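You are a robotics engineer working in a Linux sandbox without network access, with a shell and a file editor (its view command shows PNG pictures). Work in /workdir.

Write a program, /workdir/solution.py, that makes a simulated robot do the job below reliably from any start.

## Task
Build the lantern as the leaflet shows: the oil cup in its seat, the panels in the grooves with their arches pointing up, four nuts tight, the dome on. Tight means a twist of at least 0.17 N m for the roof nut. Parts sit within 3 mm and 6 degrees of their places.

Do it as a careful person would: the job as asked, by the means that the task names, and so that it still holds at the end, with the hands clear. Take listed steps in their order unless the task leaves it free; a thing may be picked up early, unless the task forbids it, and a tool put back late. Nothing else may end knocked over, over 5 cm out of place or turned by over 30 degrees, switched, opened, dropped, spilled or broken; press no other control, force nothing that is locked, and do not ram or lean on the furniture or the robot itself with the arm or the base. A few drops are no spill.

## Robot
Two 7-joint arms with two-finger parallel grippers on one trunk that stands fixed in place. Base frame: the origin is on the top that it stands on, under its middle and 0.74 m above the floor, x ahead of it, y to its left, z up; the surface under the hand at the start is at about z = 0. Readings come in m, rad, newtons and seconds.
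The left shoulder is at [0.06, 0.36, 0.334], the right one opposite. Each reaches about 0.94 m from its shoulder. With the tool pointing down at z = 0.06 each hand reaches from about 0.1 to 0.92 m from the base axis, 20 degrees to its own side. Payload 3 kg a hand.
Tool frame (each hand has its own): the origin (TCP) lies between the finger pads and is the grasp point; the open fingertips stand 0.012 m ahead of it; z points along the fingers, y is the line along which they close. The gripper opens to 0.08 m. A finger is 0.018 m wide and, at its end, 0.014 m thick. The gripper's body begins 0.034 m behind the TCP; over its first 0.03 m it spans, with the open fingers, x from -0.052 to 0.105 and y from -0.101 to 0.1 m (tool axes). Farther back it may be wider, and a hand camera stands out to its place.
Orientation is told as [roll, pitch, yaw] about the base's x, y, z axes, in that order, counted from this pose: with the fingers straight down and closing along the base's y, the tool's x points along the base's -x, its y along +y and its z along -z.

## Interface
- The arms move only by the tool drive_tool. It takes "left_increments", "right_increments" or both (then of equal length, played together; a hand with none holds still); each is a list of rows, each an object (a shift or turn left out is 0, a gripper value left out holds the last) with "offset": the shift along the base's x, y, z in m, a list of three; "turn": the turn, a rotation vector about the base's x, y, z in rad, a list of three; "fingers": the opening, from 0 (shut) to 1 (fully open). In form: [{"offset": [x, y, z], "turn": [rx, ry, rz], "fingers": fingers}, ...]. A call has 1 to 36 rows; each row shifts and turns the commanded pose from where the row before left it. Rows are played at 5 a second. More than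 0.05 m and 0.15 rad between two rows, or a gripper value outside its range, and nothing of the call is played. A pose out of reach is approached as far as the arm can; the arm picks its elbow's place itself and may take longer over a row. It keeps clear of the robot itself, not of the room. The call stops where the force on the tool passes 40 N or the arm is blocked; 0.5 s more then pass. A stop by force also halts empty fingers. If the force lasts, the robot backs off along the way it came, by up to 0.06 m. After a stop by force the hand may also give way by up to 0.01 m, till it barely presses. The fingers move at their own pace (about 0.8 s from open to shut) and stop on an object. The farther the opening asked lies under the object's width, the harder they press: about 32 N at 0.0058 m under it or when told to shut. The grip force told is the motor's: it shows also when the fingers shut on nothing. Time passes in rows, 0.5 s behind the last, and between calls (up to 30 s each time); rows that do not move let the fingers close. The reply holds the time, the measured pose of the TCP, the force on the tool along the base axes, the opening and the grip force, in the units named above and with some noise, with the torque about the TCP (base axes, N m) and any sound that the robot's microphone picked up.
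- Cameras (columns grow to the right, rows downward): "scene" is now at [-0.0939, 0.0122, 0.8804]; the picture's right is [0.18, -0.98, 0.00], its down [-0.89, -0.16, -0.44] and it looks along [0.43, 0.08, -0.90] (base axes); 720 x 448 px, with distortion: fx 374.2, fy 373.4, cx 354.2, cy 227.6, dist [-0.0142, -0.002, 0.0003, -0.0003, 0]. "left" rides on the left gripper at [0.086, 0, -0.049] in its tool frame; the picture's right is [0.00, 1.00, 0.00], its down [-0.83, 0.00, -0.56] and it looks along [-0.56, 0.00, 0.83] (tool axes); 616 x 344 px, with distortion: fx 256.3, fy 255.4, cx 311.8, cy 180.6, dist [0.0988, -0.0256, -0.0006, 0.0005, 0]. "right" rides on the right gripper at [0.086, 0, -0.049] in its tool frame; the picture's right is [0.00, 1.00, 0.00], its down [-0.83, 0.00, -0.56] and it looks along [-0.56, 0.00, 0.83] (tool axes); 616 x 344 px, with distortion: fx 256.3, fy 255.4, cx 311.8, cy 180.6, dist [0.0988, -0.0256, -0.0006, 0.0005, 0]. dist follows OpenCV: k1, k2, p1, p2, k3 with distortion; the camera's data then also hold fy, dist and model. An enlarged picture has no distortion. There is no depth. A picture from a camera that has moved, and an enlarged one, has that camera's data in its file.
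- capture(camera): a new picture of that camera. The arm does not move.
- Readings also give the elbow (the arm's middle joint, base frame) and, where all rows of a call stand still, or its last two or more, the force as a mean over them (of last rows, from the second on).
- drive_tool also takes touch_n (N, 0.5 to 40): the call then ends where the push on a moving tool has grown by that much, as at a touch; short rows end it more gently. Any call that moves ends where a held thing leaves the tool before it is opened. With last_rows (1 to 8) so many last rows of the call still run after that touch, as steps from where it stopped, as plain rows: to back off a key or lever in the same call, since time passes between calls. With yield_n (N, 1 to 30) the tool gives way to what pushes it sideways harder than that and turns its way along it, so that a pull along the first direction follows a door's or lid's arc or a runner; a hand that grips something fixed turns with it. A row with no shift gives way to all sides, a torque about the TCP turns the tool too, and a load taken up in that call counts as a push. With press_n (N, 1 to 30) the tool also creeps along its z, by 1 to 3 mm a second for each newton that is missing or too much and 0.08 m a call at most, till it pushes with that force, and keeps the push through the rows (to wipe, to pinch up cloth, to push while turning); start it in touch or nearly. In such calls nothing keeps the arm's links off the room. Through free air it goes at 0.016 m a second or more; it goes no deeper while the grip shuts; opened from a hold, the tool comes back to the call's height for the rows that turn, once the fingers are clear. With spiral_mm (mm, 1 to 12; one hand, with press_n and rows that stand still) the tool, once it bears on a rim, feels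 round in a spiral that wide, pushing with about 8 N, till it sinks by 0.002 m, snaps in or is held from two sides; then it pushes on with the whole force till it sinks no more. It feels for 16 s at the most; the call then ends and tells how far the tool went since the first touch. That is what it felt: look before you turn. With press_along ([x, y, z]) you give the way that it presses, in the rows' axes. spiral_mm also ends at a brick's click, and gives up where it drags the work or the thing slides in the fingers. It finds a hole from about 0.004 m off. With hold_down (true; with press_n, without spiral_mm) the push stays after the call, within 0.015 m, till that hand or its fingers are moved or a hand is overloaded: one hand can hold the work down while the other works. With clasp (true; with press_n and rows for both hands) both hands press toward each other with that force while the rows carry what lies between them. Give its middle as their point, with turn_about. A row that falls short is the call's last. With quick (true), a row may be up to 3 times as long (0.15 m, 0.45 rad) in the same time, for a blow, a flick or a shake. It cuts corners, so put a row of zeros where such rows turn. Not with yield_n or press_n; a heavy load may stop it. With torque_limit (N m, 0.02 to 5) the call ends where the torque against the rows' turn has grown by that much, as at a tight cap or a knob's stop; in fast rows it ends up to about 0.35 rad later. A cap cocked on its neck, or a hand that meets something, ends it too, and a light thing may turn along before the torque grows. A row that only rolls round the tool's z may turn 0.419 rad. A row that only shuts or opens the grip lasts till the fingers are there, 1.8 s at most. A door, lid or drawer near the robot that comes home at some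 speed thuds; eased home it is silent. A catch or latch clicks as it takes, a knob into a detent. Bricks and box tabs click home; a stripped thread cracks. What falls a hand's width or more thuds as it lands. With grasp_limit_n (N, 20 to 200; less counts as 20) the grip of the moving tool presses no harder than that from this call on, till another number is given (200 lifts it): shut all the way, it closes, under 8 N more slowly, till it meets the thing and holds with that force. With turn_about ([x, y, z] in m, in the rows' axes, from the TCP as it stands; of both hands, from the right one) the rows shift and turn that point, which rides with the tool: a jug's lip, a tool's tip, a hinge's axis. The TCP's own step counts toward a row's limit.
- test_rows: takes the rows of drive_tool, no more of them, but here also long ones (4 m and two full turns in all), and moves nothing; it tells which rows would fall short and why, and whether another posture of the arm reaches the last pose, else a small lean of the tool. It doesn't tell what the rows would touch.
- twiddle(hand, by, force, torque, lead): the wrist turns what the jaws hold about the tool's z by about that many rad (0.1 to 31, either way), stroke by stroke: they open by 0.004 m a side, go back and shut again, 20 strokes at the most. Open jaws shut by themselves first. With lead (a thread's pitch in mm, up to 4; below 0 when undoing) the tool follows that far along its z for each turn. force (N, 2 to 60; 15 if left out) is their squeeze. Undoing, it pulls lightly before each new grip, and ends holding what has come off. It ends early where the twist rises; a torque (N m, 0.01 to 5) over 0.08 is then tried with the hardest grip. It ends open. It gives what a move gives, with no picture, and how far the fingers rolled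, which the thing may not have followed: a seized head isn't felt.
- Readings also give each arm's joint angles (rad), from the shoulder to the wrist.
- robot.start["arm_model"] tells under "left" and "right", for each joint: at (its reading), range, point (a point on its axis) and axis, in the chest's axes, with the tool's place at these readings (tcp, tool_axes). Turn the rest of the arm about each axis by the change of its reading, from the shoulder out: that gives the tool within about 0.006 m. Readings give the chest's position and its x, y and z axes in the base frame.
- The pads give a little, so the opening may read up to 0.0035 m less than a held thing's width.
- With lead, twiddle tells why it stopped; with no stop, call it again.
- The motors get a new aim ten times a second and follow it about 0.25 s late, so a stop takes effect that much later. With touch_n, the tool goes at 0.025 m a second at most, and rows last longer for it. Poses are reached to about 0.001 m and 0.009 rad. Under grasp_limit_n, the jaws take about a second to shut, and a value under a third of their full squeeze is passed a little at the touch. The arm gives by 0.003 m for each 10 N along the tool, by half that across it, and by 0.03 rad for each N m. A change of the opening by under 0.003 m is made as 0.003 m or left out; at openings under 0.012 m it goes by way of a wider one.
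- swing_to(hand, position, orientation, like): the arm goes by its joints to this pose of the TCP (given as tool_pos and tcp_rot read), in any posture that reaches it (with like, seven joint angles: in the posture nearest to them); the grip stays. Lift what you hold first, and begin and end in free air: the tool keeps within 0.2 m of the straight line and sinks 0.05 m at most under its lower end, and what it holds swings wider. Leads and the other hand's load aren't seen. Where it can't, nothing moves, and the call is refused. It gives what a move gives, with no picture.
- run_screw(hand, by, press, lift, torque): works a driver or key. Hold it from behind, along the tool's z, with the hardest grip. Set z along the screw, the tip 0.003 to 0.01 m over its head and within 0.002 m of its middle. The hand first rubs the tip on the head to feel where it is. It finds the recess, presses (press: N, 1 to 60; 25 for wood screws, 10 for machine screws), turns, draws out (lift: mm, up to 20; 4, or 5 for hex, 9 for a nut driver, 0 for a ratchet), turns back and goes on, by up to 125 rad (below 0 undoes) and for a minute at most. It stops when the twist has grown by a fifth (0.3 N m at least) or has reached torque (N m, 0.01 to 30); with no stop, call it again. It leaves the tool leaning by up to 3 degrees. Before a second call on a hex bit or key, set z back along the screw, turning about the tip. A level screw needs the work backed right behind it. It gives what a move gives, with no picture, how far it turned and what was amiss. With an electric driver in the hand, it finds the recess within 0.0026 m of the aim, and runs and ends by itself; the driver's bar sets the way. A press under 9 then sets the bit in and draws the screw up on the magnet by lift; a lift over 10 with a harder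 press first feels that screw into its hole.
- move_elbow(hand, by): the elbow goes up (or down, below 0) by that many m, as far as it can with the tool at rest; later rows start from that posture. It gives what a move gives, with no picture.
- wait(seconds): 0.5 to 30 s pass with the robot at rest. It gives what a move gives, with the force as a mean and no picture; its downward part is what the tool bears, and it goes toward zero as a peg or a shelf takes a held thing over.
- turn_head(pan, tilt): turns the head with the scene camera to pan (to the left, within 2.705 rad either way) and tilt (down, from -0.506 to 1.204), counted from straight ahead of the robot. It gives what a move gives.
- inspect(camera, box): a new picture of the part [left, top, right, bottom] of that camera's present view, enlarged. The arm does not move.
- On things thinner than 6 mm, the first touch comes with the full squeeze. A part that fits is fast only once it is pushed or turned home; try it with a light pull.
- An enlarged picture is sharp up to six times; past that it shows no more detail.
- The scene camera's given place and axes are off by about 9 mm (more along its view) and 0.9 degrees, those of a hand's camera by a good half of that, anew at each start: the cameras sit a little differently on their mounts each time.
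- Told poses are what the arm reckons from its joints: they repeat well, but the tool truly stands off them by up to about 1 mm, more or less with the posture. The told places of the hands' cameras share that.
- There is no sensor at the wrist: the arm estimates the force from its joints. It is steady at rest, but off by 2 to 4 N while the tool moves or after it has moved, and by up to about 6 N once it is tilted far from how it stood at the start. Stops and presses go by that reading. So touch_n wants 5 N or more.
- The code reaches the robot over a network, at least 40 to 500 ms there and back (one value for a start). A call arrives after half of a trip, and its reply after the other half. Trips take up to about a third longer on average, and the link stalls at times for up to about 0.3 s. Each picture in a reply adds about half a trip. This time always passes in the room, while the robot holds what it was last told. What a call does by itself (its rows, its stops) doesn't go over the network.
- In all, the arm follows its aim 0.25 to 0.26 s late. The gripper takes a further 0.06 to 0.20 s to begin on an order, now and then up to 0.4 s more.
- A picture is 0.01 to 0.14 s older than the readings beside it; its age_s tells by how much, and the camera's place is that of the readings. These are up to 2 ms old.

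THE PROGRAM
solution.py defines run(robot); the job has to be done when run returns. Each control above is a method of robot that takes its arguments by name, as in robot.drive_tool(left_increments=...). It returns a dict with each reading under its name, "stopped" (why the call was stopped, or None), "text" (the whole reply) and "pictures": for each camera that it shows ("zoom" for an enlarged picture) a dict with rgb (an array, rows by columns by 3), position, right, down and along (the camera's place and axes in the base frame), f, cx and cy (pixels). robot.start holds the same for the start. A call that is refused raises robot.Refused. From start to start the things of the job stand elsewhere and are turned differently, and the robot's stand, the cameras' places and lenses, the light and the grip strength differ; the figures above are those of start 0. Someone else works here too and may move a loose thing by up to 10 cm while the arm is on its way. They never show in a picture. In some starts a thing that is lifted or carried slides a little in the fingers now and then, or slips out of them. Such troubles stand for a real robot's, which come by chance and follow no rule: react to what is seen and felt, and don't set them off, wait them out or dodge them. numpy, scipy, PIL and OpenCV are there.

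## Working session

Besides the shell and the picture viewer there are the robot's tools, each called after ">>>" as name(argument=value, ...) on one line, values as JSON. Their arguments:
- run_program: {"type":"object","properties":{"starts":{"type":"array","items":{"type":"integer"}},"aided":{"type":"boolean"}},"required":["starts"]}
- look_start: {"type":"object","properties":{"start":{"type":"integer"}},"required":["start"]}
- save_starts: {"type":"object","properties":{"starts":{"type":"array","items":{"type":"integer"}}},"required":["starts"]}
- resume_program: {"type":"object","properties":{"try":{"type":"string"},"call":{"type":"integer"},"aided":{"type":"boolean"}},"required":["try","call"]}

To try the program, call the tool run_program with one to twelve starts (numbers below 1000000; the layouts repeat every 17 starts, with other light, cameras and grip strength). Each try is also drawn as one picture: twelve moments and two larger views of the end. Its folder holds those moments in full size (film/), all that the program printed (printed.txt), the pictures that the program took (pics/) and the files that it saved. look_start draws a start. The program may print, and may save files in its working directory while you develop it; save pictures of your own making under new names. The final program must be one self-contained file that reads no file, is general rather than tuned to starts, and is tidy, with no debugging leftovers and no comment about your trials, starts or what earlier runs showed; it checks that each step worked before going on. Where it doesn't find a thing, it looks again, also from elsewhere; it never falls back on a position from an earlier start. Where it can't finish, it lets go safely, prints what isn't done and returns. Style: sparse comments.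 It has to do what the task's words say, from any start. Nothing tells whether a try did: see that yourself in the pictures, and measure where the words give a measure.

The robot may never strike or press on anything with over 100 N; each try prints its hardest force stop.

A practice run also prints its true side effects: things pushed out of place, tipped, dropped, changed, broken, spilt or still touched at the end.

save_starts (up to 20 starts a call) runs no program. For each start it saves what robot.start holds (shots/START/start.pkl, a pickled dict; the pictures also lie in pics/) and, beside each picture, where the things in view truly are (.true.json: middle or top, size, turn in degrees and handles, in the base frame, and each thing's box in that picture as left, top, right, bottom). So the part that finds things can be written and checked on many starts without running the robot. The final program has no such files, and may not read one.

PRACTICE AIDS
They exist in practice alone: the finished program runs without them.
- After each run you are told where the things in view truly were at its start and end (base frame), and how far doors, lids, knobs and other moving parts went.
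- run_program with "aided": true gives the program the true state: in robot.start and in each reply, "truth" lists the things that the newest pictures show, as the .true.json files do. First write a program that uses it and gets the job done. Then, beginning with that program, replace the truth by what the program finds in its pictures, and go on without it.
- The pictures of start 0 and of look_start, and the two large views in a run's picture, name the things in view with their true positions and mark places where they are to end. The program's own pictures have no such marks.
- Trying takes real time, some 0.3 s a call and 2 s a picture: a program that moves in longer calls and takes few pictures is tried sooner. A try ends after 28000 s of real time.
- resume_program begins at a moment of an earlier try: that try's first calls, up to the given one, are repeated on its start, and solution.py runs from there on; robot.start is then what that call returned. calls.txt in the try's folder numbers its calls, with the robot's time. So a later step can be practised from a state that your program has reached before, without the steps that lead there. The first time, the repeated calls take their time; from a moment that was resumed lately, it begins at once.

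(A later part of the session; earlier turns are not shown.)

```bash
cd /workdir; cat src/a_math.py src/b_shapes.py
```

```text
"""Builds the lantern: oil cup, posts, panels, roof, nuts, dome.

Poses are 4 x 4 matrices in the base frame. Parts are found and measured by fitting their
shapes to the hand cameras' pictures; arm, grasp and posture are chosen with a collision model.
"""
from collections import namedtuple
from itertools import product

import cv2
import numpy as np
from numpy.linalg import inv, norm
from scipy.sparse.csgraph import dijkstra
from scipy.spatial import ConvexHull
from scipy.spatial.distance import cdist
from scipy.spatial.transform import Rotation

MM = 0.001
DEG = np.pi / 180
SAME = np.eye(4)
FINGERS_DOWN = np.diag([-1., 1., -1., 1.])
RANDOM = np.random.default_rng(0)


class Trouble(Exception):
    """A step did not go as it should."""


def shift(x=0., y=0., z=0.):
    pose = np.eye(4)
    pose[:3, 3] = x, y, z
    return pose


def spin(x=0., y=0., z=0.):
    pose = np.eye(4)
    pose[:3, :3] = Rotation.from_rotvec([x, y, z]).as_matrix()
    return pose


def frame(position, axes):
    pose = shift(*position)
    pose[:3, :3] = Rotation.from_matrix(np.transpose(axes)).as_matrix()
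    return pose


def apply(pose, points):
    return points @ pose[:3, :3].T + pose[:3, 3]


def unit(vectors):
    return vectors / np.maximum(norm(vectors, axis=-1, keepdims=True), 1e-12)


def gap(start, goal):
    """Shift and rotation vector that lead from one pose to another."""
    turn = goal[..., :3, :3] @ np.swapaxes(start[..., :3, :3], -1, -2)
    return goal[..., :3, 3] - start[..., :3, 3], Rotation.from_matrix(turn).as_rotvec()


def heading(vector):
    return np.arctan2(vector[1], vector[0])


def tilt_of(tools):
    return np.arccos(np.clip(-tools[..., 2, 2], -1, 1))


def turns(count):
    return [spin(z=2 * np.pi * k / count) for k in range(count)]


# ---------------------------------------------------------------- shapes (given in mm)

def circle(count=24):
    angle = np.arange(count) * 2 * np.pi / count
    return np.c_[np.cos(angle), np.sin(angle)] * 2 / (1 + np.cos(np.pi / count))


def oblong(x=1., y=1., corner=0.):
    """Outline with these half widths and rounded corners."""
    steps = np.linspace(0, np.pi / 2, 5) if corner else np.zeros(1)
    signs = (1, 1), (-1, 1), (-1, -1), (1, -1)
    return np.array([(sx * (x - corner) + corner * np.cos(a), sy * (y - corner) + corner * np.sin(a))
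                     for k, (sx, sy) in enumerate(signs) for a in steps + k * np.pi / 2])


def slab(outline, low, high, place=SAME):
    return outline, [(0, low), (1, low), (1, high), (0, high)], place


def pit(outline, size, top, depth, x, y):
    return outline, [(1.2 * size, top), (size, top), (size, top - depth)], shift(x * MM, y * MM)


class Shape:
    """Edges and convex pieces of lofts: outlines scaled along a profile of (scale, z)."""

    def __init__(self, *lofts, bulk=(), rounded=False):
        edges, self.pieces = [], []
        for outline, profile, place in lofts:
            rings = apply(place, MM * np.array([np.c_[outline * s, [z] * len(outline)] for s, z in profile]))
            ahead = np.roll(rings, -1, 1)
            faces = unit(np.cross((ahead - rings)[1:] + (ahead - rings)[:-1], np.diff(rings, axis=0)))
            edges.append(np.stack([rings[1:-1], ahead[1:-1], faces[:-1], faces[1:]], 2))
            edges.append(np.stack([rings[:-1], rings[1:], faces, np.roll(faces, 1, 1)], 2))
            self.pieces += [np.vstack(rings[k:k + 2]) for k in range(len(profile) - 1)
                            if profile[k + 1][1] > profile[k][1]]
        self.edges = np.vstack([part.reshape(-1, 4, 3) for part in edges])
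        self.sharp = (np.sum(self.edges[:, 2] * self.edges[:, 3], 1) < np.cos(33 * DEG)) & (not rounded)
        self.planes = [np.unique(ConvexHull(piece).equations.round(6), axis=0) for piece in self.pieces]
        self.points = np.vstack(self.pieces)
        # Rounded boxes for collision checks: half widths, corner radius, bottom, top.
        self.bulk = MM * np.array(bulk, float).reshape(-1, 5)


CORNERS = [(-41, -41), (41, -41), (41, 41), (-41, 41)]
GROOVED = np.array([(-7, -7), (7, -7), (7, -1.8), (3.3, -1.8), (3.3, 1.8), (7, 1.8), (7, 7), (1.8, 7),
                    (1.8, 3.3), (-1.8, 3.3), (-1.8, 7), (-7, 7)])
PANE = np.array([(-35, 0), (35, 0), (37, 4), (37, 91), (-37, 91), (-37, 4)])
DIAMOND = np.array([(4, 0), (0, 4), (-4, 0), (0, -4)])
FOOT = oblong(), [(0, 0), (2.85, 0), (4.35, 1.5), (4.35, 11)], SAME
STUD = circle(16), [(3, 103), (3, 114), (2, 115), (0, 115)], SAME
SHAPES = {
    'base': Shape(slab(oblong(55, 55, 6.4), 2.5, 13),
                  (circle(), [(14.7, 13), (14.7, 18), (12.4, 18), (12.4, 13)], SAME),
                  *[pit(oblong(), 4.75, 13, 10, *corner) for corner in CORNERS],
                  bulk=[(55, 55, 7, 0, 13), (15, 15, 15, 0, 18)]),
    'cup': Shape((circle(), [(0, 0), (8.5, 0), (10.9, 1.6), (10.9, 7.2), (18.7, 13.9), (20, 26.4), (17.7, 26.4),
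                             (17, 15)], SAME), bulk=[(20, 20, 20, 0, 30)]),
    'post': Shape(FOOT, slab(GROOVED, 11, 103), STUD, bulk=[(7, 7, 0, 0, 103), (3, 3, 3, 0, 115)]),
    'post ends': Shape(FOOT, STUD),
    'piercings': Shape(*[(DIAMOND, [(1.2, 1.2), (1, 1.2), (1, -1.2), (1.2, -1.2)],
                          shift(6.06 * MM * column, 0, (80 - 8.37 * row) * MM) @ spin(x=90 * DEG))
                         for row in range(6, 9) for column in (-4, -3, -2, 2, 3, 4) if (row + column) % 2 == 0],
                       slab(PANE, -1.2, 1.2, spin(x=90 * DEG))),
    'panel': Shape(slab(PANE, -1.2, 1.2, spin(x=90 * DEG)), bulk=[(37, 2, 0, 0, 91)]),
    'roof': Shape(slab(oblong(55, 55, 6.4), 0, 3.2),
                  (circle(32), [(33, 3.2), (27, 9.2), (27, 17.7), (24.8, 17.7), (24.8, 9)], SAME),
                  *[pit(circle(12), 3.85, 3.2, 3, *corner) for corner in CORNERS],
                  bulk=[(55, 55, 7, 0, 3), (27, 27, 27, 0, 18)]),
    'nut': Shape((circle(), [(0, 0), (8.6, 0), (8.6, 3), (12.3, 5), (12.2, 17), (4.7, 25), (4.7, 28),
                             (0.5, 34), (0, 34)], SAME), bulk=[(12.5, 12.5, 12.5, 0, 33.5)], rounded=True),
    'dome': Shape((circle(), [(0, 0), (23, 0), (23, 7), (27.3, 7), (27.3, 9), (25, 10.5), (27.9, 18), (28.6, 23),
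                              (27.6, 28.5), (20.8, 40), (17.4, 44), (5, 52.5), (5, 54), (7.5, 57), (7.5, 66), (2, 70),
                              (0.6, 78), (0, 78)], SAME),
                  bulk=[(28.5, 28.5, 28.5, 0, 45), (8, 8, 8, 0, 78)], rounded=True),
    'post rack': Shape(slab(oblong(100, 25), 0, 17), bulk=[(100, 25, 0, 0, 17)]),
    'panel rack': Shape(slab(oblong(50, 75), 0, 22), bulk=[(50, 75, 0, 0, 22)]),
    'leaflet': Shape(slab(np.array([(0, 0), (193, 0), (96.5, 265)]), 0, 420, spin(x=90 * DEG))),
    'finger': Shape(slab(oblong(9.5, 7.5), -8, 12, shift(y=7 * MM)), slab(oblong(11, 11), -36, -8, shift(y=17 * MM))),
}
RACKED = {'post rack': ('post', [shift(x * MM, 0, 6 * MM) for x in (-78, -26, 26, 78)]),
          'panel rack': ('panel', [shift(0, y * MM, 6 * MM) for y in (-60, -20, 20, 60)])}
# Where the parts belong in the base's frame.
PLACES = {'cup': [shift(z=13 * MM) @ yaw for yaw in turns(24)],
          'post': [side @ shift(-41 * MM, -41 * MM, 2 * MM) for side in turns(4)],
          'panel': [side @ shift(0, -41 * MM, 13 * MM) @ flip for side in turns(4) for flip in turns(2)],
          'roof': [shift(z=105 * MM) @ yaw for yaw in turns(4)],
          'nut': [side @ shift(-41 * MM, -41 * MM, 108 * MM) @ yaw for side in turns(4) for yaw in turns(24)],
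          'dome': [shift(z=116 * MM) @ yaw for yaw in turns(24)]}
GROOVE_TOPS = MM * np.array([(5, 0, 103), (0, 5, 103)])
NOTCH_EDGES = MM * np.array([[(4.3, y, 103), (6.4, y, 103)] for y in (-1.8, 1.8)])
LANTERN = 0.055, 0.055, 0, 0, 0.145
ROUND = 'cup', 'nut', 'dome'


def grounded(kind, pose):
    """The same attitude of a part, standing on the table over the origin."""
    points = apply(pose, SHAPES[kind].points)
    return shift(*-(points.min(0) + points.max(0))[:2] / 2, -points[:, 2].min()) @ pose


# The attitudes that a part can rest in on the table; the first is the one it is laid down in.
RESTS = {kind: [grounded(kind, spin(y=tilt * DEG) @ spin(z=(kind == 'panel') * np.pi / 2)) for tilt in tilts]
         for kind, tilts in (('cup', (84, 0, 180)), ('post', (90, 0)), ('panel', (90,)), ('roof', (0, 180, 160)),
                             ('nut', (93, 0, 123)), ('dome', (100, 0)))}
LYING = {kind: rests[0] for kind, rests in RESTS.items() if kind != 'roof'}
# The turns about its axis after which a part is taken for the same.
SPINS = {'post': turns(4), 'panel': turns(2), 'roof': turns(4), **dict.fromkeys(ROUND, turns(24))}
# What tells a part's head from its foot, and the turns that leave the rest of it much the same.
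MARKS = {'post': ('post ends', [shift(z=0.057) @ spin(y=angle) @ shift(z=-0.057) for angle in (0, np.pi)]),
         'panel': ('piercings', [shift(z=0.0455) @ spin(y=angle) @ shift(z=-0.0455) for angle in (0, np.pi)])}
# Edges of a pad of the open hand in the tool frame; they tell how the camera sits on its mount.
PAD_EDGES = MM * np.array([
    (7.8, 49.5, 11.6, 7.5, 41.1, 11.7), (9.8, 49.1, 8, 9.7, 49.2, -3),
    (9.2, 47.6, -5.5, -1.8, 47.7, -5.5), (-2.5, 40, 12.8, -6.3, 39.9, 11.7),
    (-7.5, 39.9, 9.6, -8.1, 40, 6.2), (-7.7, 39.8, 0.6, -7.7, 39.9, -4.4),
    (-7.6, 47.5, -5.1, -7.5, 42, -5)]).reshape(-1, 2, 3)


class Thing:
    """A part. Its place is relative to what holds it: a rack, the base, an arm, or nothing."""

    def __init__(self, kind, place=SAME, holder=None):
        self.kind, self.shape, self.load, self.holder = kind, SHAPES[kind], [], None
        self.attach(holder, place)
        if kind in RACKED:
            content, slots = RACKED[kind]
            for slot in slots:
                Thing(content, slot, self)

    @property
    def pose(self):
        return self.place if self.holder is None else self.holder.pose @ self.place

    def attach(self, holder, place):
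        if self.holder is not None:
            self.holder.load.remove(self)
        if holder is not None:
            holder.load.append(self)
        self.holder, self.place = holder, place

    def move(self, pose):
        self.place = pose if self.holder is None else inv(self.holder.pose) @ pose

    def boxes(self):
        return [(self.pose, box) for box in self.shape.bulk]

    def family(self):
        return [self] + [member for thing in self.load for member in thing.family()]


def upright(thing):
    return thing.pose[2, 2] > 0.95


def lying(thing, rest):
    """The pose of a part, turned about its axis till it lies as a rest pose does."""
    pose, up = thing.pose, rest[2, :3]
    spins = [spin(z=heading(pose[2]) - heading(up))] if thing.kind in ROUND else SPINS[thing.kind]
    return max((pose @ turn for turn in spins), key=lambda pose: pose[2, :3] @ up)


def levelled(pose, rest):
    """The rest pose on the table under a pose that is nearly in it."""
    spot = pose @ inv(rest)
    return shift(*spot[:2, 3]) @ spin(z=heading(spot[:3, 0])) @ rest


def resting(thing):
    """The rest pose on the table that a part is nearly in, if any."""
    for rest in RESTS[thing.kind]:
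        pose = lying(thing, rest) if abs(rest[2, 2]) < 0.99 else thing.pose
        way, turn = gap(pose, levelled(pose, rest))
        if norm(way) < 0.004 and norm(turn) < 0.12:
            return levelled(pose, rest)


def vacant(places, holder, thing):
    """Those of a holder's places that no other thing of this kind takes."""
    others = [other for other in holder.load if other.kind == thing.kind and other is not thing]
    return [place for place in places if all(norm((place - other.place)[:2, 3]) > 0.02 for other in others)]


def cloud(things):
    return np.vstack([apply(thing.pose, thing.shape.points) for thing in things])


def box_gaps(points, pose, box):
    """How far points lie beside and over or under a rounded box."""
    x, y, corner, low, high = box
    a, b, c = (pose[:3, :3].T @ (points - pose[:3, 3]).reshape(-1, 3).T).reshape(3, *points.shape[:-1])
    side = np.hypot(np.maximum(abs(a) - (x - corner), 0), np.maximum(abs(b) - (y - corner), 0)) - corner
    return np.maximum(side, 0), np.maximum(np.maximum(low - c, c - high), 0)


def distance(points, boxes):
    nearest = np.full(points.shape[:-1], np.inf)
    for pose, box in boxes:
        nearest = np.minimum(nearest, np.hypot(*box_gaps(points, pose, box)))
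    return nearest


def height(points, boxes):
    """Height of the table, or of the upright boxes, at these places."""
    tops = np.zeros(points.shape[:-1])
    for pose, box in boxes:
        if pose[2, 2] > 0.95:
            tops = np.maximum(tops, (box_gaps(points, pose, box)[0] == 0) * (pose[2, 3] + box[4]))
    return tops
```

```bash
cd /workdir; cat src/c_vision.py
```

```text
# ---------------------------------------------------------------- vision

def blur(image, sigma):
    return cv2.GaussianBlur(image, (0, 0), sigma)


def grow(mask, pixels):
    size = 2 * int(abs(pixels)) + 1
    disc = cv2.getStructuringElement(cv2.MORPH_ELLIPSE, (size, size))
    return (cv2.dilate if pixels > 0 else cv2.erode)(mask.astype(np.uint8), disc) > 0


def spread_over(sizes, count):
    """Even samples of pieces of these sizes: each one's piece, and how far along it it lies."""
    marks = (np.arange(count) + 0.5) * sizes.sum() / max(count, 1)
    index, part = np.divmod(np.interp(marks, np.r_[0, np.cumsum(sizes)], np.arange(len(sizes) + 1)), 1)
    return index.astype(int), part


class View:
    """An enlarged (and so undistorted) picture with the pose of its camera."""

    def __init__(self, picture, mount=SAME):
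        self.pose = frame(picture['position'], [picture[axis] for axis in ('right', 'down', 'along')]) @ mount
        self.focal = picture['f']
        self.centre = np.array([picture['cx'], picture['cy']]) - 0.5
        self.size = np.array(picture['rgb'].shape[1::-1])
        self.rgb = picture['rgb'].astype(np.float32)
        self.image = np.sqrt(blur(self.rgb, 0.8) + 8)
        self.fingers, self.wood, self.grains = [], np.zeros(2), {}

    def project(self, points):
        local = (points - self.pose[:3, 3]) @ self.pose[:3, :3]
        return local[..., :2] / np.maximum(local[..., 2:], 0.01) * self.focal + self.centre

    def ground(self, pixels, z=0.):
        rays = np.insert((pixels - self.centre) / self.focal, 2, 1, -1) @ self.pose[:3, :3].T
        return self.pose[:3, 3] + rays * (z - self.pose[2, 3]) / np.minimum(rays[..., 2:], -1e-3)

    def shows(self, pixels, border=4):
        return np.all((pixels > border) & (pixels < self.size - 1 - border), -1)

    def scale(self, point):
        """Pixels to the metre at that point."""
        return self.focal / max((point - self.pose[:3, 3]) @ self.pose[:3, 2], 0.01)

    def outline(self, things, scale=1., pad=0):
        """Mask of what the things cover."""
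        mask = np.zeros(np.round(self.size[::-1] * scale).astype(int) + 2 * pad, np.uint8)
        for thing in things:
            pose = thing.pose
            for piece in thing.shape.pieces:
                pixels = (np.clip(self.project(apply(pose, piece)), -5000, 5000) + 0.5) * scale - 0.5 + pad
                cv2.fillConvexPoly(mask, cv2.convexHull((8 * pixels).astype(np.int32)), 1, shift=3)
        return mask > 0

    def tints(self):
        level = np.log(blur(self.rgb, 1.) + 10)
        return level[..., :2] - level[..., 1:]

    def masks(self):
        """Where the picture shows brass or pale wood, and where the dark table."""
        red, yellow = np.moveaxis(self.tints() - self.wood, 2, 0)
        brass = yellow - 0.8 * red > 0.13
        brass &= yellow > 0
        glint = self.rgb.min(2) > 200
        brass |= glint & grow(brass, 6)
        return brass, ~brass & (red > -0.13)

    def grain(self, sigma):
        """Direction of the picture's edges as cosine and sine of twice the angle."""
        if not self.grains:
            dx, dy = (cv2.Sobel(self.image, -1, *order, scale=1 / 8) for order in ((1, 0), (0, 1)))
            xx, yy, xy = (dx * dx).mean(2), (dy * dy).mean(2), (dx * dy).mean(2)
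            self.grains[0] = np.dstack([xx - yy, 2 * xy]) / (xx + yy + 0.04)[..., None]
        if sigma not in self.grains:
            self.grains[sigma] = blur(self.grains[0], sigma)
        return self.grains[sigma]

    def hidden(self, points, things):
        eye, hidden = self.pose[:3, 3], np.zeros(len(points), bool)
        for thing in things + self.fingers:
            back = inv(thing.pose)
            start, rays = apply(back, eye), (points - eye) @ back[:3, :3].T
            for planes in thing.shape.planes:
                slope = rays @ planes[:, :3].T
                cut = -(planes[:, :3] @ start + planes[:, 3] + 0.15 * MM) / np.where(slope == 0, 1e-12, slope)
                hidden |= np.where(slope < 0, cut, 0).max(1) < np.where(slope >= 0, cut, 1).min(1)
        return hidden

    def contour(self, things, others=(), count=500):
        """Points on the visible edges of the things, and the edges' directions."""
        ends = []
        for thing in things:
            pose, edges = thing.pose, thing.shape.edges
            sight = apply(inv(pose), self.pose[:3, 3]) - edges[:, 0]
            front = np.einsum('ekd,ed->ek', edges[:, 2:], sight) > 0
            ends.append(apply(pose, edges[np.where(thing.shape.sharp, front.any(1), front.sum(1) == 1), :2]))
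        points, ways = self.dots(np.vstack(ends), 4 * count)
        seen = np.flatnonzero(~self.hidden(points, list(things) + list(others)))
        seen = seen[::len(seen) // count + 1]
        return points[seen], ways[seen]

    def dots(self, ends, count):
        lengths = norm(np.diff(self.project(ends), axis=1)[:, 0], axis=1).clip(1e-6, 2000)
        index, part = spread_over(lengths, int(lengths.sum() / 2.5))
        start, end = ends[index].swapaxes(0, 1)
        points = start + part[:, None] * (end - start)
        keep = np.flatnonzero(self.shows(self.project(points)))
        keep = keep[::len(keep) // count + 1]
        return points[keep], unit(end - start)[keep]

    def motion(self, points, ways, axes, spread):
        """Pixels, edge normals and how the pixels move with each of the six freedoms."""
        pixels, local = self.project(points), apply(inv(axes), points)
        moves = [np.tile(axis, (len(points), 1)) for axis in np.eye(3)] + [np.cross(axis, local) for axis in np.eye(3)]
        rates = [(self.project(points + 1e-5 * move @ axes[:3, :3].T) - pixels) * 1e5 for move in moves]
        normals = unit(self.project(points + 1e-5 * ways) - pixels) @ [[0, -1], [1, 0]]
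        return pixels, normals, np.stack(rates, 2) * spread

    def search(self, pixels, normals, rates):
        """The move within the spread that lays most of the contour on edges of its direction."""
        pixels, normals, rates = (part[::len(pixels) // 200 + 1] for part in (pixels, normals, rates))
        twice = np.c_[normals[:, 0] ** 2 - normals[:, 1] ** 2, 2 * normals.prod(1)].astype(np.float32)
        span = np.sqrt(np.mean(np.einsum('nd,ndk->nk', normals, rates) ** 2, 0)) + 1e-9
        moves = np.vstack([np.zeros(6), RANDOM.uniform(-1, 1, (2500, 6))])
        for sigma in (6, 3, 1.5, 1):
            if sigma > 1 and sigma > span.max() / 4:
                continue
            for _ in range(2):
                spots = (pixels + (moves @ rates.reshape(-1, 6).T).reshape(len(moves), -1, 2)).astype(np.float32)
                score = np.einsum('mnd,nd->m', cv2.remap(self.grain(sigma), spots, None, cv2.INTER_LINEAR), twice)
                best = moves[np.argsort(-score * (1 - 0.02 * np.sum(moves ** 2, 1)))[:40]]
                jitter = RANDOM.normal(size=(800, 6)) * np.minimum(0.7 * sigma / span, 0.3)
                moves = np.vstack([best, np.clip(np.tile(best, (20, 1)) + jitter, -1, 1)])
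        return moves[0]

    def snap(self, pixels, normals, window):
        """Distance along each normal to the picture's edge, and that edge's weight."""
        steps = np.arange(-window - 1, window + 1.1, 0.5)
        line = pixels[:, None] + steps[:, None] * normals[:, None]
        side = (normals @ [[0, 1], [-1, 0]])[:, None]
        values = sum(cv2.remap(self.image, (line + k * side).astype(np.float32), None, cv2.INTER_LINEAR,
                               borderMode=cv2.BORDER_REPLICATE) for k in (-1.5, 0, 1.5)) / 3
        slope = np.sqrt(np.mean((values[:, 2:] - values[:, :-2]) ** 2, 2))
        before, here, after = slope[:, :-2], slope[:, 1:-1], slope[:, 2:]
        peaks = here * ((here >= before) & (here >= after))
        at = np.arange(len(pixels)), np.argmax(peaks * np.exp(-(steps[2:-2] / window) ** 2), 1)
        fine = (before - after)[at] / np.minimum((before + after - 2 * here)[at], -1e-6)
        return steps[2:-2][at[1]] + 0.25 * np.clip(fine, -1, 1), peaks[at] ** 2 / (peaks[at] ** 2 + 0.02)

    def align(self, points, ways, axes, spread, search=True):
        """The move that lays a contour on the picture, and the share of it that finds an edge.

        The spread bounds the shifts along and the turns about the given axes.
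        """
        if len(points) < 30:
            return SAME, 0.
        state = self.search(*self.motion(points, ways, axes, spread)) if search else np.zeros(6)
        grain = max(1., 0.15 * MM * self.scale(points.mean(0)))
        for window in (3, 3, 2, 2, 2, 0):
            move = axes @ shift(*(state * spread)[:3]) @ spin(*(state * spread)[3:]) @ inv(axes)
            if window:
                pixels, normals, rates = self.motion(apply(move, points), ways @ move[:3, :3].T, axes, spread)
                error, weight = self.snap(pixels, normals, window * grain)
                weight = weight * self.shows(pixels) * np.exp(-(error / (0.7 * window * grain)) ** 2)
                rows = np.einsum('nd,ndk->nk', normals, rates)
                prior = 20 * grain ** 2
                state = state + np.linalg.solve(rows.T * weight @ rows + prior * np.eye(6),
                                                rows.T @ (weight * error) - prior * state)
        return move, float(weight.mean())

    def fit(self, thing, axes, spread, others=()):
        """Moves the thing to where the picture shows it; tells how well it fits there."""
        things = [member for member in thing.family() if member is thing or thing.kind != 'panel rack']
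        others = [other for other in {*others, *thing.family()} if other not in things]
        for search in (True, False):
            move, support = self.align(*self.contour(things, others), axes, np.array(spread), search)
            thing.move(move @ thing.pose)
            axes = move @ axes
        return support

    def evidence(self, known):
        """1 where the picture shows a part that is not a known one, -1 where the table, else 0."""
        brass, table = self.masks()
        margin = 2 + 0.003 * self.scale(self.ground(self.size / 2))
        return (brass & ~grow(self.outline(known), margin)) - table.astype(np.float32) * ~self.outline(self.fingers)

    def blobs(self, known):
        """Bounds, middle and size in square metres of the unexplained things on the table."""
        evidence = self.evidence(known)
        count, labels, stats, middles = cv2.connectedComponentsWithStats(grow(evidence > 0, 1).astype(np.uint8))
        for label in 1 + np.argsort(-stats[1:, 4]):
            area = stats[label, 4] / self.scale(self.ground(middles[label], 0.015)) ** 2
            around = grow(labels == label, 6) & ~grow(labels == label, 2) if area > 2e-4 else None
            if around is not None and np.mean(evidence[around] < 0) > 0.35:
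                yield np.array([stats[label, :2], stats[label, :2] + stats[label, 2:4]]), middles[label], area

    def match(self, thing, middle, evidence, scale, pad):
        """Slides a thing over the table to where its outline covers the most of a blob."""
        centre = cloud(thing.family()).mean(0)
        for _ in range(2):
            step = self.ground(middle, centre[2]) - centre
            thing.move(shift(*step) @ thing.pose)
            centre = centre + step
            mask = self.outline(thing.family(), scale, pad)
            left, top, width, height = cv2.boundingRect(grow(mask, 3).astype(np.uint8))
            if not mask.any():
                return -np.inf
            stencil = (1.5 * mask - 0.5 * grow(mask, 3))[top:top + height, left:left + width]
            score = cv2.matchTemplate(evidence, stencil.astype(np.float32), cv2.TM_CCORR)
            rows, columns = np.indices(score.shape)
            score[np.hypot(rows - top, columns - left) > 40] = -np.inf
            _, best, _, (column, row) = cv2.minMaxLoc(score)
            middle = middle + np.array([column - left, row - top]) / scale
        thing.move(shift(*(self.ground(middle, centre[2]) - centre)) @ thing.pose)
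        return best

    def identify(self, middle, wanted, known):
        """Which of the wanted things a blob shows best, and its pose; None if it shows none."""
        evidence, pad = self.evidence(known), 40
        scale = min(1., 550 / self.scale(self.ground(middle, 0.015)))
        small = np.pad(cv2.resize(evidence, None, fx=scale, fy=scale, interpolation=cv2.INTER_AREA), pad)
        found = []
        for thing in {thing.kind: thing for thing in wanted}.values():
            before = thing.pose
            for rest in [SAME] * (thing.kind not in MARKS) + [LYING['nut']] * (thing.kind == 'nut'):
                tried, period = [], 360 if thing.load or rest is not SAME else 90 * (thing.kind not in ROUND)
                for yaw in np.arange(0, period or 1, 15):
                    thing.move(spin(z=yaw * DEG) @ rest)
                    tried.append((self.match(thing, middle, small, scale, pad), thing.pose))
                for _, pose in sorted(tried, key=lambda pair: -pair[0])[:2]:
                    thing.move(pose)
                    mask, whole = self.outline(thing.family()), self.shows(self.project(cloud(thing.family())), -15).all()
                    if whole and evidence[mask].sum() > 0.4 * mask.sum():
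                        axes = shift(*cloud([thing]).mean(0))
                        support = self.fit(thing, axes, [0.008, 0.008, 0, 0, 0, 0.25 * bool(period)], known)
                        mask = self.outline(thing.family())
                        around = evidence[grow(mask, 5 / scale) & ~grow(mask, 2 / scale)]
                        merit = support * evidence[mask].mean() * np.mean(around <= 0)
                        found.append((merit * np.sqrt(mask.sum()) * (merit > 0.33), thing, thing.pose, merit, support))
            thing.move(before)
        self.found = found
        best = max(found, key=lambda entry: entry[0], default=(0,))
        return best[1:3] if best[0] > 0 else None


class Search:
    """Finds a fallen part, however it lies, in several views of one place."""

    def __init__(self, views, thing, known):
        self.views, self.thing, self.known, self.maps = views, thing, known, []
        shape = thing.shape
        self.middle = (shape.points.min(0) + shape.points.max(0)) / 2
        lengths = norm(shape.edges[:, 1] - shape.edges[:, 0], axis=1)
        index, part = spread_over(lengths, 400 if thing.kind in ROUND else 80)
        edges, self.sharp = shape.edges[index].astype(np.float32), shape.sharp[index]
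        self.points = (edges[:, 0] + part[:, None] * (edges[:, 1] - edges[:, 0]) - self.middle).astype(np.float32)
        self.ways, self.normals = unit(edges[:, 1] - edges[:, 0]), edges[:, 2:]
        hull = ConvexHull(shape.points)
        corners = shape.points[hull.simplices] - self.middle
        index, _ = spread_over(norm(np.cross(*(corners[:, 1:] - corners[:, :1]).swapaxes(0, 1)), axis=1), 120)
        self.skin = np.einsum('nk,nkd->nd', RANDOM.dirichlet([1, 1, 1], len(index)), corners[index]).astype(np.float32)
        self.facing = hull.equations[index, :3].astype(np.float32)
        for view in views:
            pixels = 0.004 * view.scale(view.ground(view.size / 2))
            explained = np.zeros(view.size[::-1], bool)
            explained[tuple(view.project(view.contour(known, count=4000)[0]).round().astype(int).T[::-1])] = True
            explained = grow(explained, 0.3 * pixels + 1) | grow(view.outline(view.fingers), pixels)
            evidence, (brass, _) = view.evidence(known), view.masks()
            body = np.minimum(1.5 * evidence, -0.5 * ~(brass | view.outline(known + view.fingers)))
            body[grow(grow(evidence > 0, 0.6 * pixels), -0.6 * pixels)] = 1
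            self.maps.append((np.dstack([view.grain(0) * ~explained[..., None], body]).astype(np.float32), explained))

    def score(self, axes, middles, sigma):
        """How well edges and body agree with the pictures, blurred by sigma, for many poses."""
        total, some = 0, slice(None, None, 1 + 2 * (sigma > 0.0045 and len(self.points) > 100))
        for view, (image, _) in zip(self.views, self.maps):
            pixels = max(1., sigma * view.scale(middles.mean(0)))
            turn = (axes.swapaxes(1, 2) @ view.pose[:3, :3]).astype(np.float32)
            place = ((middles - view.pose[:3, 3]) @ view.pose[:3, :3]).astype(np.float32)[:, None]

            def sample(points, layers, outside=0):
                local = points @ turn + place
                flat = local[..., :2] / np.maximum(local[..., 2:], 0.01)
                spots = (flat * view.focal + view.centre).astype(np.float32)
                return flat, cv2.remap(layers, spots, None, cv2.INTER_LINEAR, borderValue=outside)

            points = self.points[some]
            flat, values = sample(points, blur(image[..., :2], pixels) * np.float32(0.8 * pixels))
            ways = self.ways[some] @ turn
            dx, dy = np.moveaxis(ways[..., :2] - flat * ways[..., 2:], 2, 0)
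            eye = -(place @ turn.swapaxes(1, 2))[:, 0]
            a, b = (eye @ normal.T > np.sum(normal * points, 1) for normal in self.normals[some].swapaxes(0, 1))
            length = np.hypot(dx, dy) + 1e-6
            seen = np.where(self.sharp[some], a | b, a ^ b) * length
            agree = ((dy * dy - dx * dx) * values[..., 0] - 2 * dx * dy * values[..., 1]) / length ** 2
            total += np.sum(seen * agree.clip(-1, 1), 1) / (seen.sum(1) + 1)
            covered = sample(self.skin, blur(image[..., 2], 0.6 * pixels), -0.5)[1]
            total += 2 * np.mean(covered * np.abs(unit(eye) @ self.facing.T), 1)
        return total

    def likely_spots(self, spot, count, doubt):
        """Places near the spot where the views show something new, or, with the weight doubt, can't tell."""
        spots = np.r_[spot[:2], 0] + RANDOM.normal(0, 0.06, (60000, 3))
        spots[:, 2], weights = abs(spots[:, 2]), 1e-9
        for view, (image, _) in zip(self.views, self.maps):
            pixels = view.project(spots)
            columns, rows = np.clip(pixels, 0, view.size - 1).astype(int).T
            weights *= np.interp(image[rows, columns, 2], [-1, 0, 1], [0.003, doubt, 1]) * (0.02 + view.shows(pixels))
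        return RANDOM.choice(spots, count, p=weights / weights.sum()) + RANDOM.normal(0, 0.004, (count, 3))

    def scatter(self, middles, boxes):
        """Random ways to lie at these places, on the table or on other things."""
        count, rests = len(middles), np.array(RESTS[self.thing.kind])[:, :3, :3]
        spreads = RANDOM.choice([0, 0.1, 0.3, 1.2], count)[:, None]
        axes = (Rotation.from_rotvec(RANDOM.uniform(0, 2 * np.pi, (count, 1)) * [0, 0, 1])
                * Rotation.from_rotvec(spreads * RANDOM.normal(size=(count, 3)))).as_matrix() @ RANDOM.choice(rests, count)
        points = self.skin[::3] @ axes.swapaxes(1, 2) + middles[:, None]
        rises = height(points, boxes) - points[..., 2]
        lowest = rises[np.arange(count), points[..., 2].argmin(1)]
        return axes, middles + np.outer(np.where(np.arange(count) % 2, lowest, rises.max(1)), [0, 0, 1])

    def candidates(self, spot, boxes):
        """A few distinct poses that fit the pictures."""
        found, levers = [], np.sqrt(np.sum(self.points ** 2, 1)[:, None] - self.points ** 2).max(0)
        for doubt in (0.01, 0.1, 1):
            axes, middles = self.scatter(self.likely_spots(spot, 12000, doubt), boxes)
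            for sigma in MM * np.array([6, 5, 4, 3, 2.5, 2, 1.5, 1.2, 1, 0.8]):
                sunk = np.maximum(-(self.points @ axes[:, 2].T + middles[:, 2]).min(0) - 0.002, 0)
                order = np.argsort(100 * sunk - self.score(axes, middles, sigma))
                niches = np.c_[middles / 0.012, 1.5 * axes[:, :, 2]].round()[order]
                best = order[np.sort(np.unique(niches, axis=0, return_index=True)[1])[:int(1.5e4 * sigma)]]
                leaders = [frame(middles[k], axes[k].T) @ shift(*-self.middle) for k in best[:4]]
                best = np.tile(np.r_[best, order[:15]], (30, 1))
                steps = sigma * RANDOM.normal(size=(*best.shape, 6)) * RANDOM.uniform(0.2, 1.5, (*best.shape, 1))
                steps[0] = 0
                best, steps = best.ravel(), steps.reshape(-1, 6)
                axes = axes[best] @ Rotation.from_rotvec(steps[:, 3:] / levers).as_matrix()
                middles = middles[best] + steps[:, :3]
            found += leaders
        return found

    def merit(self, pose, play):
        """Fits the part within this play of a pose; tells how well the pictures show it there."""
        thing, turn = self.thing, play / np.abs(self.points).max()
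        thing.move(pose)
        for view in self.views * 2:
            spread = np.array([play] * 3 + [turn] * 2 + [turn * (thing.kind not in ROUND)])
            move, _ = view.align(*view.contour([thing], self.known, 250), thing.pose @ shift(*self.middle), spread, False)
            thing.move(move @ thing.pose)
        weights, covered, union = [np.zeros(60)], 0, 30
        for view, (image, explained) in zip(self.views, self.maps):
            points, ways = view.contour([thing], self.known, 2000)
            if len(points):
                pixels, normals, _ = view.motion(points, ways, SAME, np.zeros(6))
                error, weight = view.snap(pixels, normals, 2)
                fresh = ~explained[tuple(pixels.round().astype(int).T[::-1])]
                weights.append((weight * np.exp(-(error / 1.5) ** 2))[fresh])
                mask = view.outline([thing])
                near = grow(mask, 0.008 * view.scale(thing.pose[:3, 3]))
                covered += image[..., 2][mask].sum()
                union += np.sum(mask | near & (image[..., 2] > 0))
        self.parts = np.concatenate(weights).mean(), covered / union
        return np.concatenate(weights).mean() + 0.5 * covered / union + 0.1 * (resting(thing) is not None)


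def turn_right_way(views, thing, known):
    """Swaps head and foot of a post or panel if its marks say so; tells whether they did."""
    kind, flips = MARKS[thing.kind]
    others, supports = [other for other in known if other is not thing], []
    for flip in flips:
        marks = Thing(kind, thing.pose @ flip)
        supports.append(sum(view.align(*view.contour([marks], others + [thing]), marks.pose,
                                       MM * np.array([0.5, 0.5, 1, 0, 0, 0]))[1] for view in views))
    thing.move(thing.pose @ flips[np.argmax(supports)])
    return np.argmax(supports) > 0


def find_grooves(view, post):
    """Turns a post by quarters till its grooves lie as the notches in its top; tells whether it had to."""
    votes = np.zeros(4)
    for k, side in enumerate(turns(4)):
        points, ways = view.dots(apply(post.pose @ side, NOTCH_EDGES), 100)
        seen = ~view.hidden(points, [post])
        if seen.sum() > 0.6 * len(points):
            pixels, normals, _ = view.motion(points[seen], ways[seen], SAME, np.zeros(6))
            votes[k] = np.mean(view.snap(pixels, normals, max(1.5, 0.5 * MM * view.scale(points[0])))[1] ** 5) - 0.6
    quarter = np.argmax(votes + np.roll(votes, -1) + [0.1, 0, 0, 0])
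    post.move(post.pose @ turns(4)[quarter])
    return quarter > 0
```

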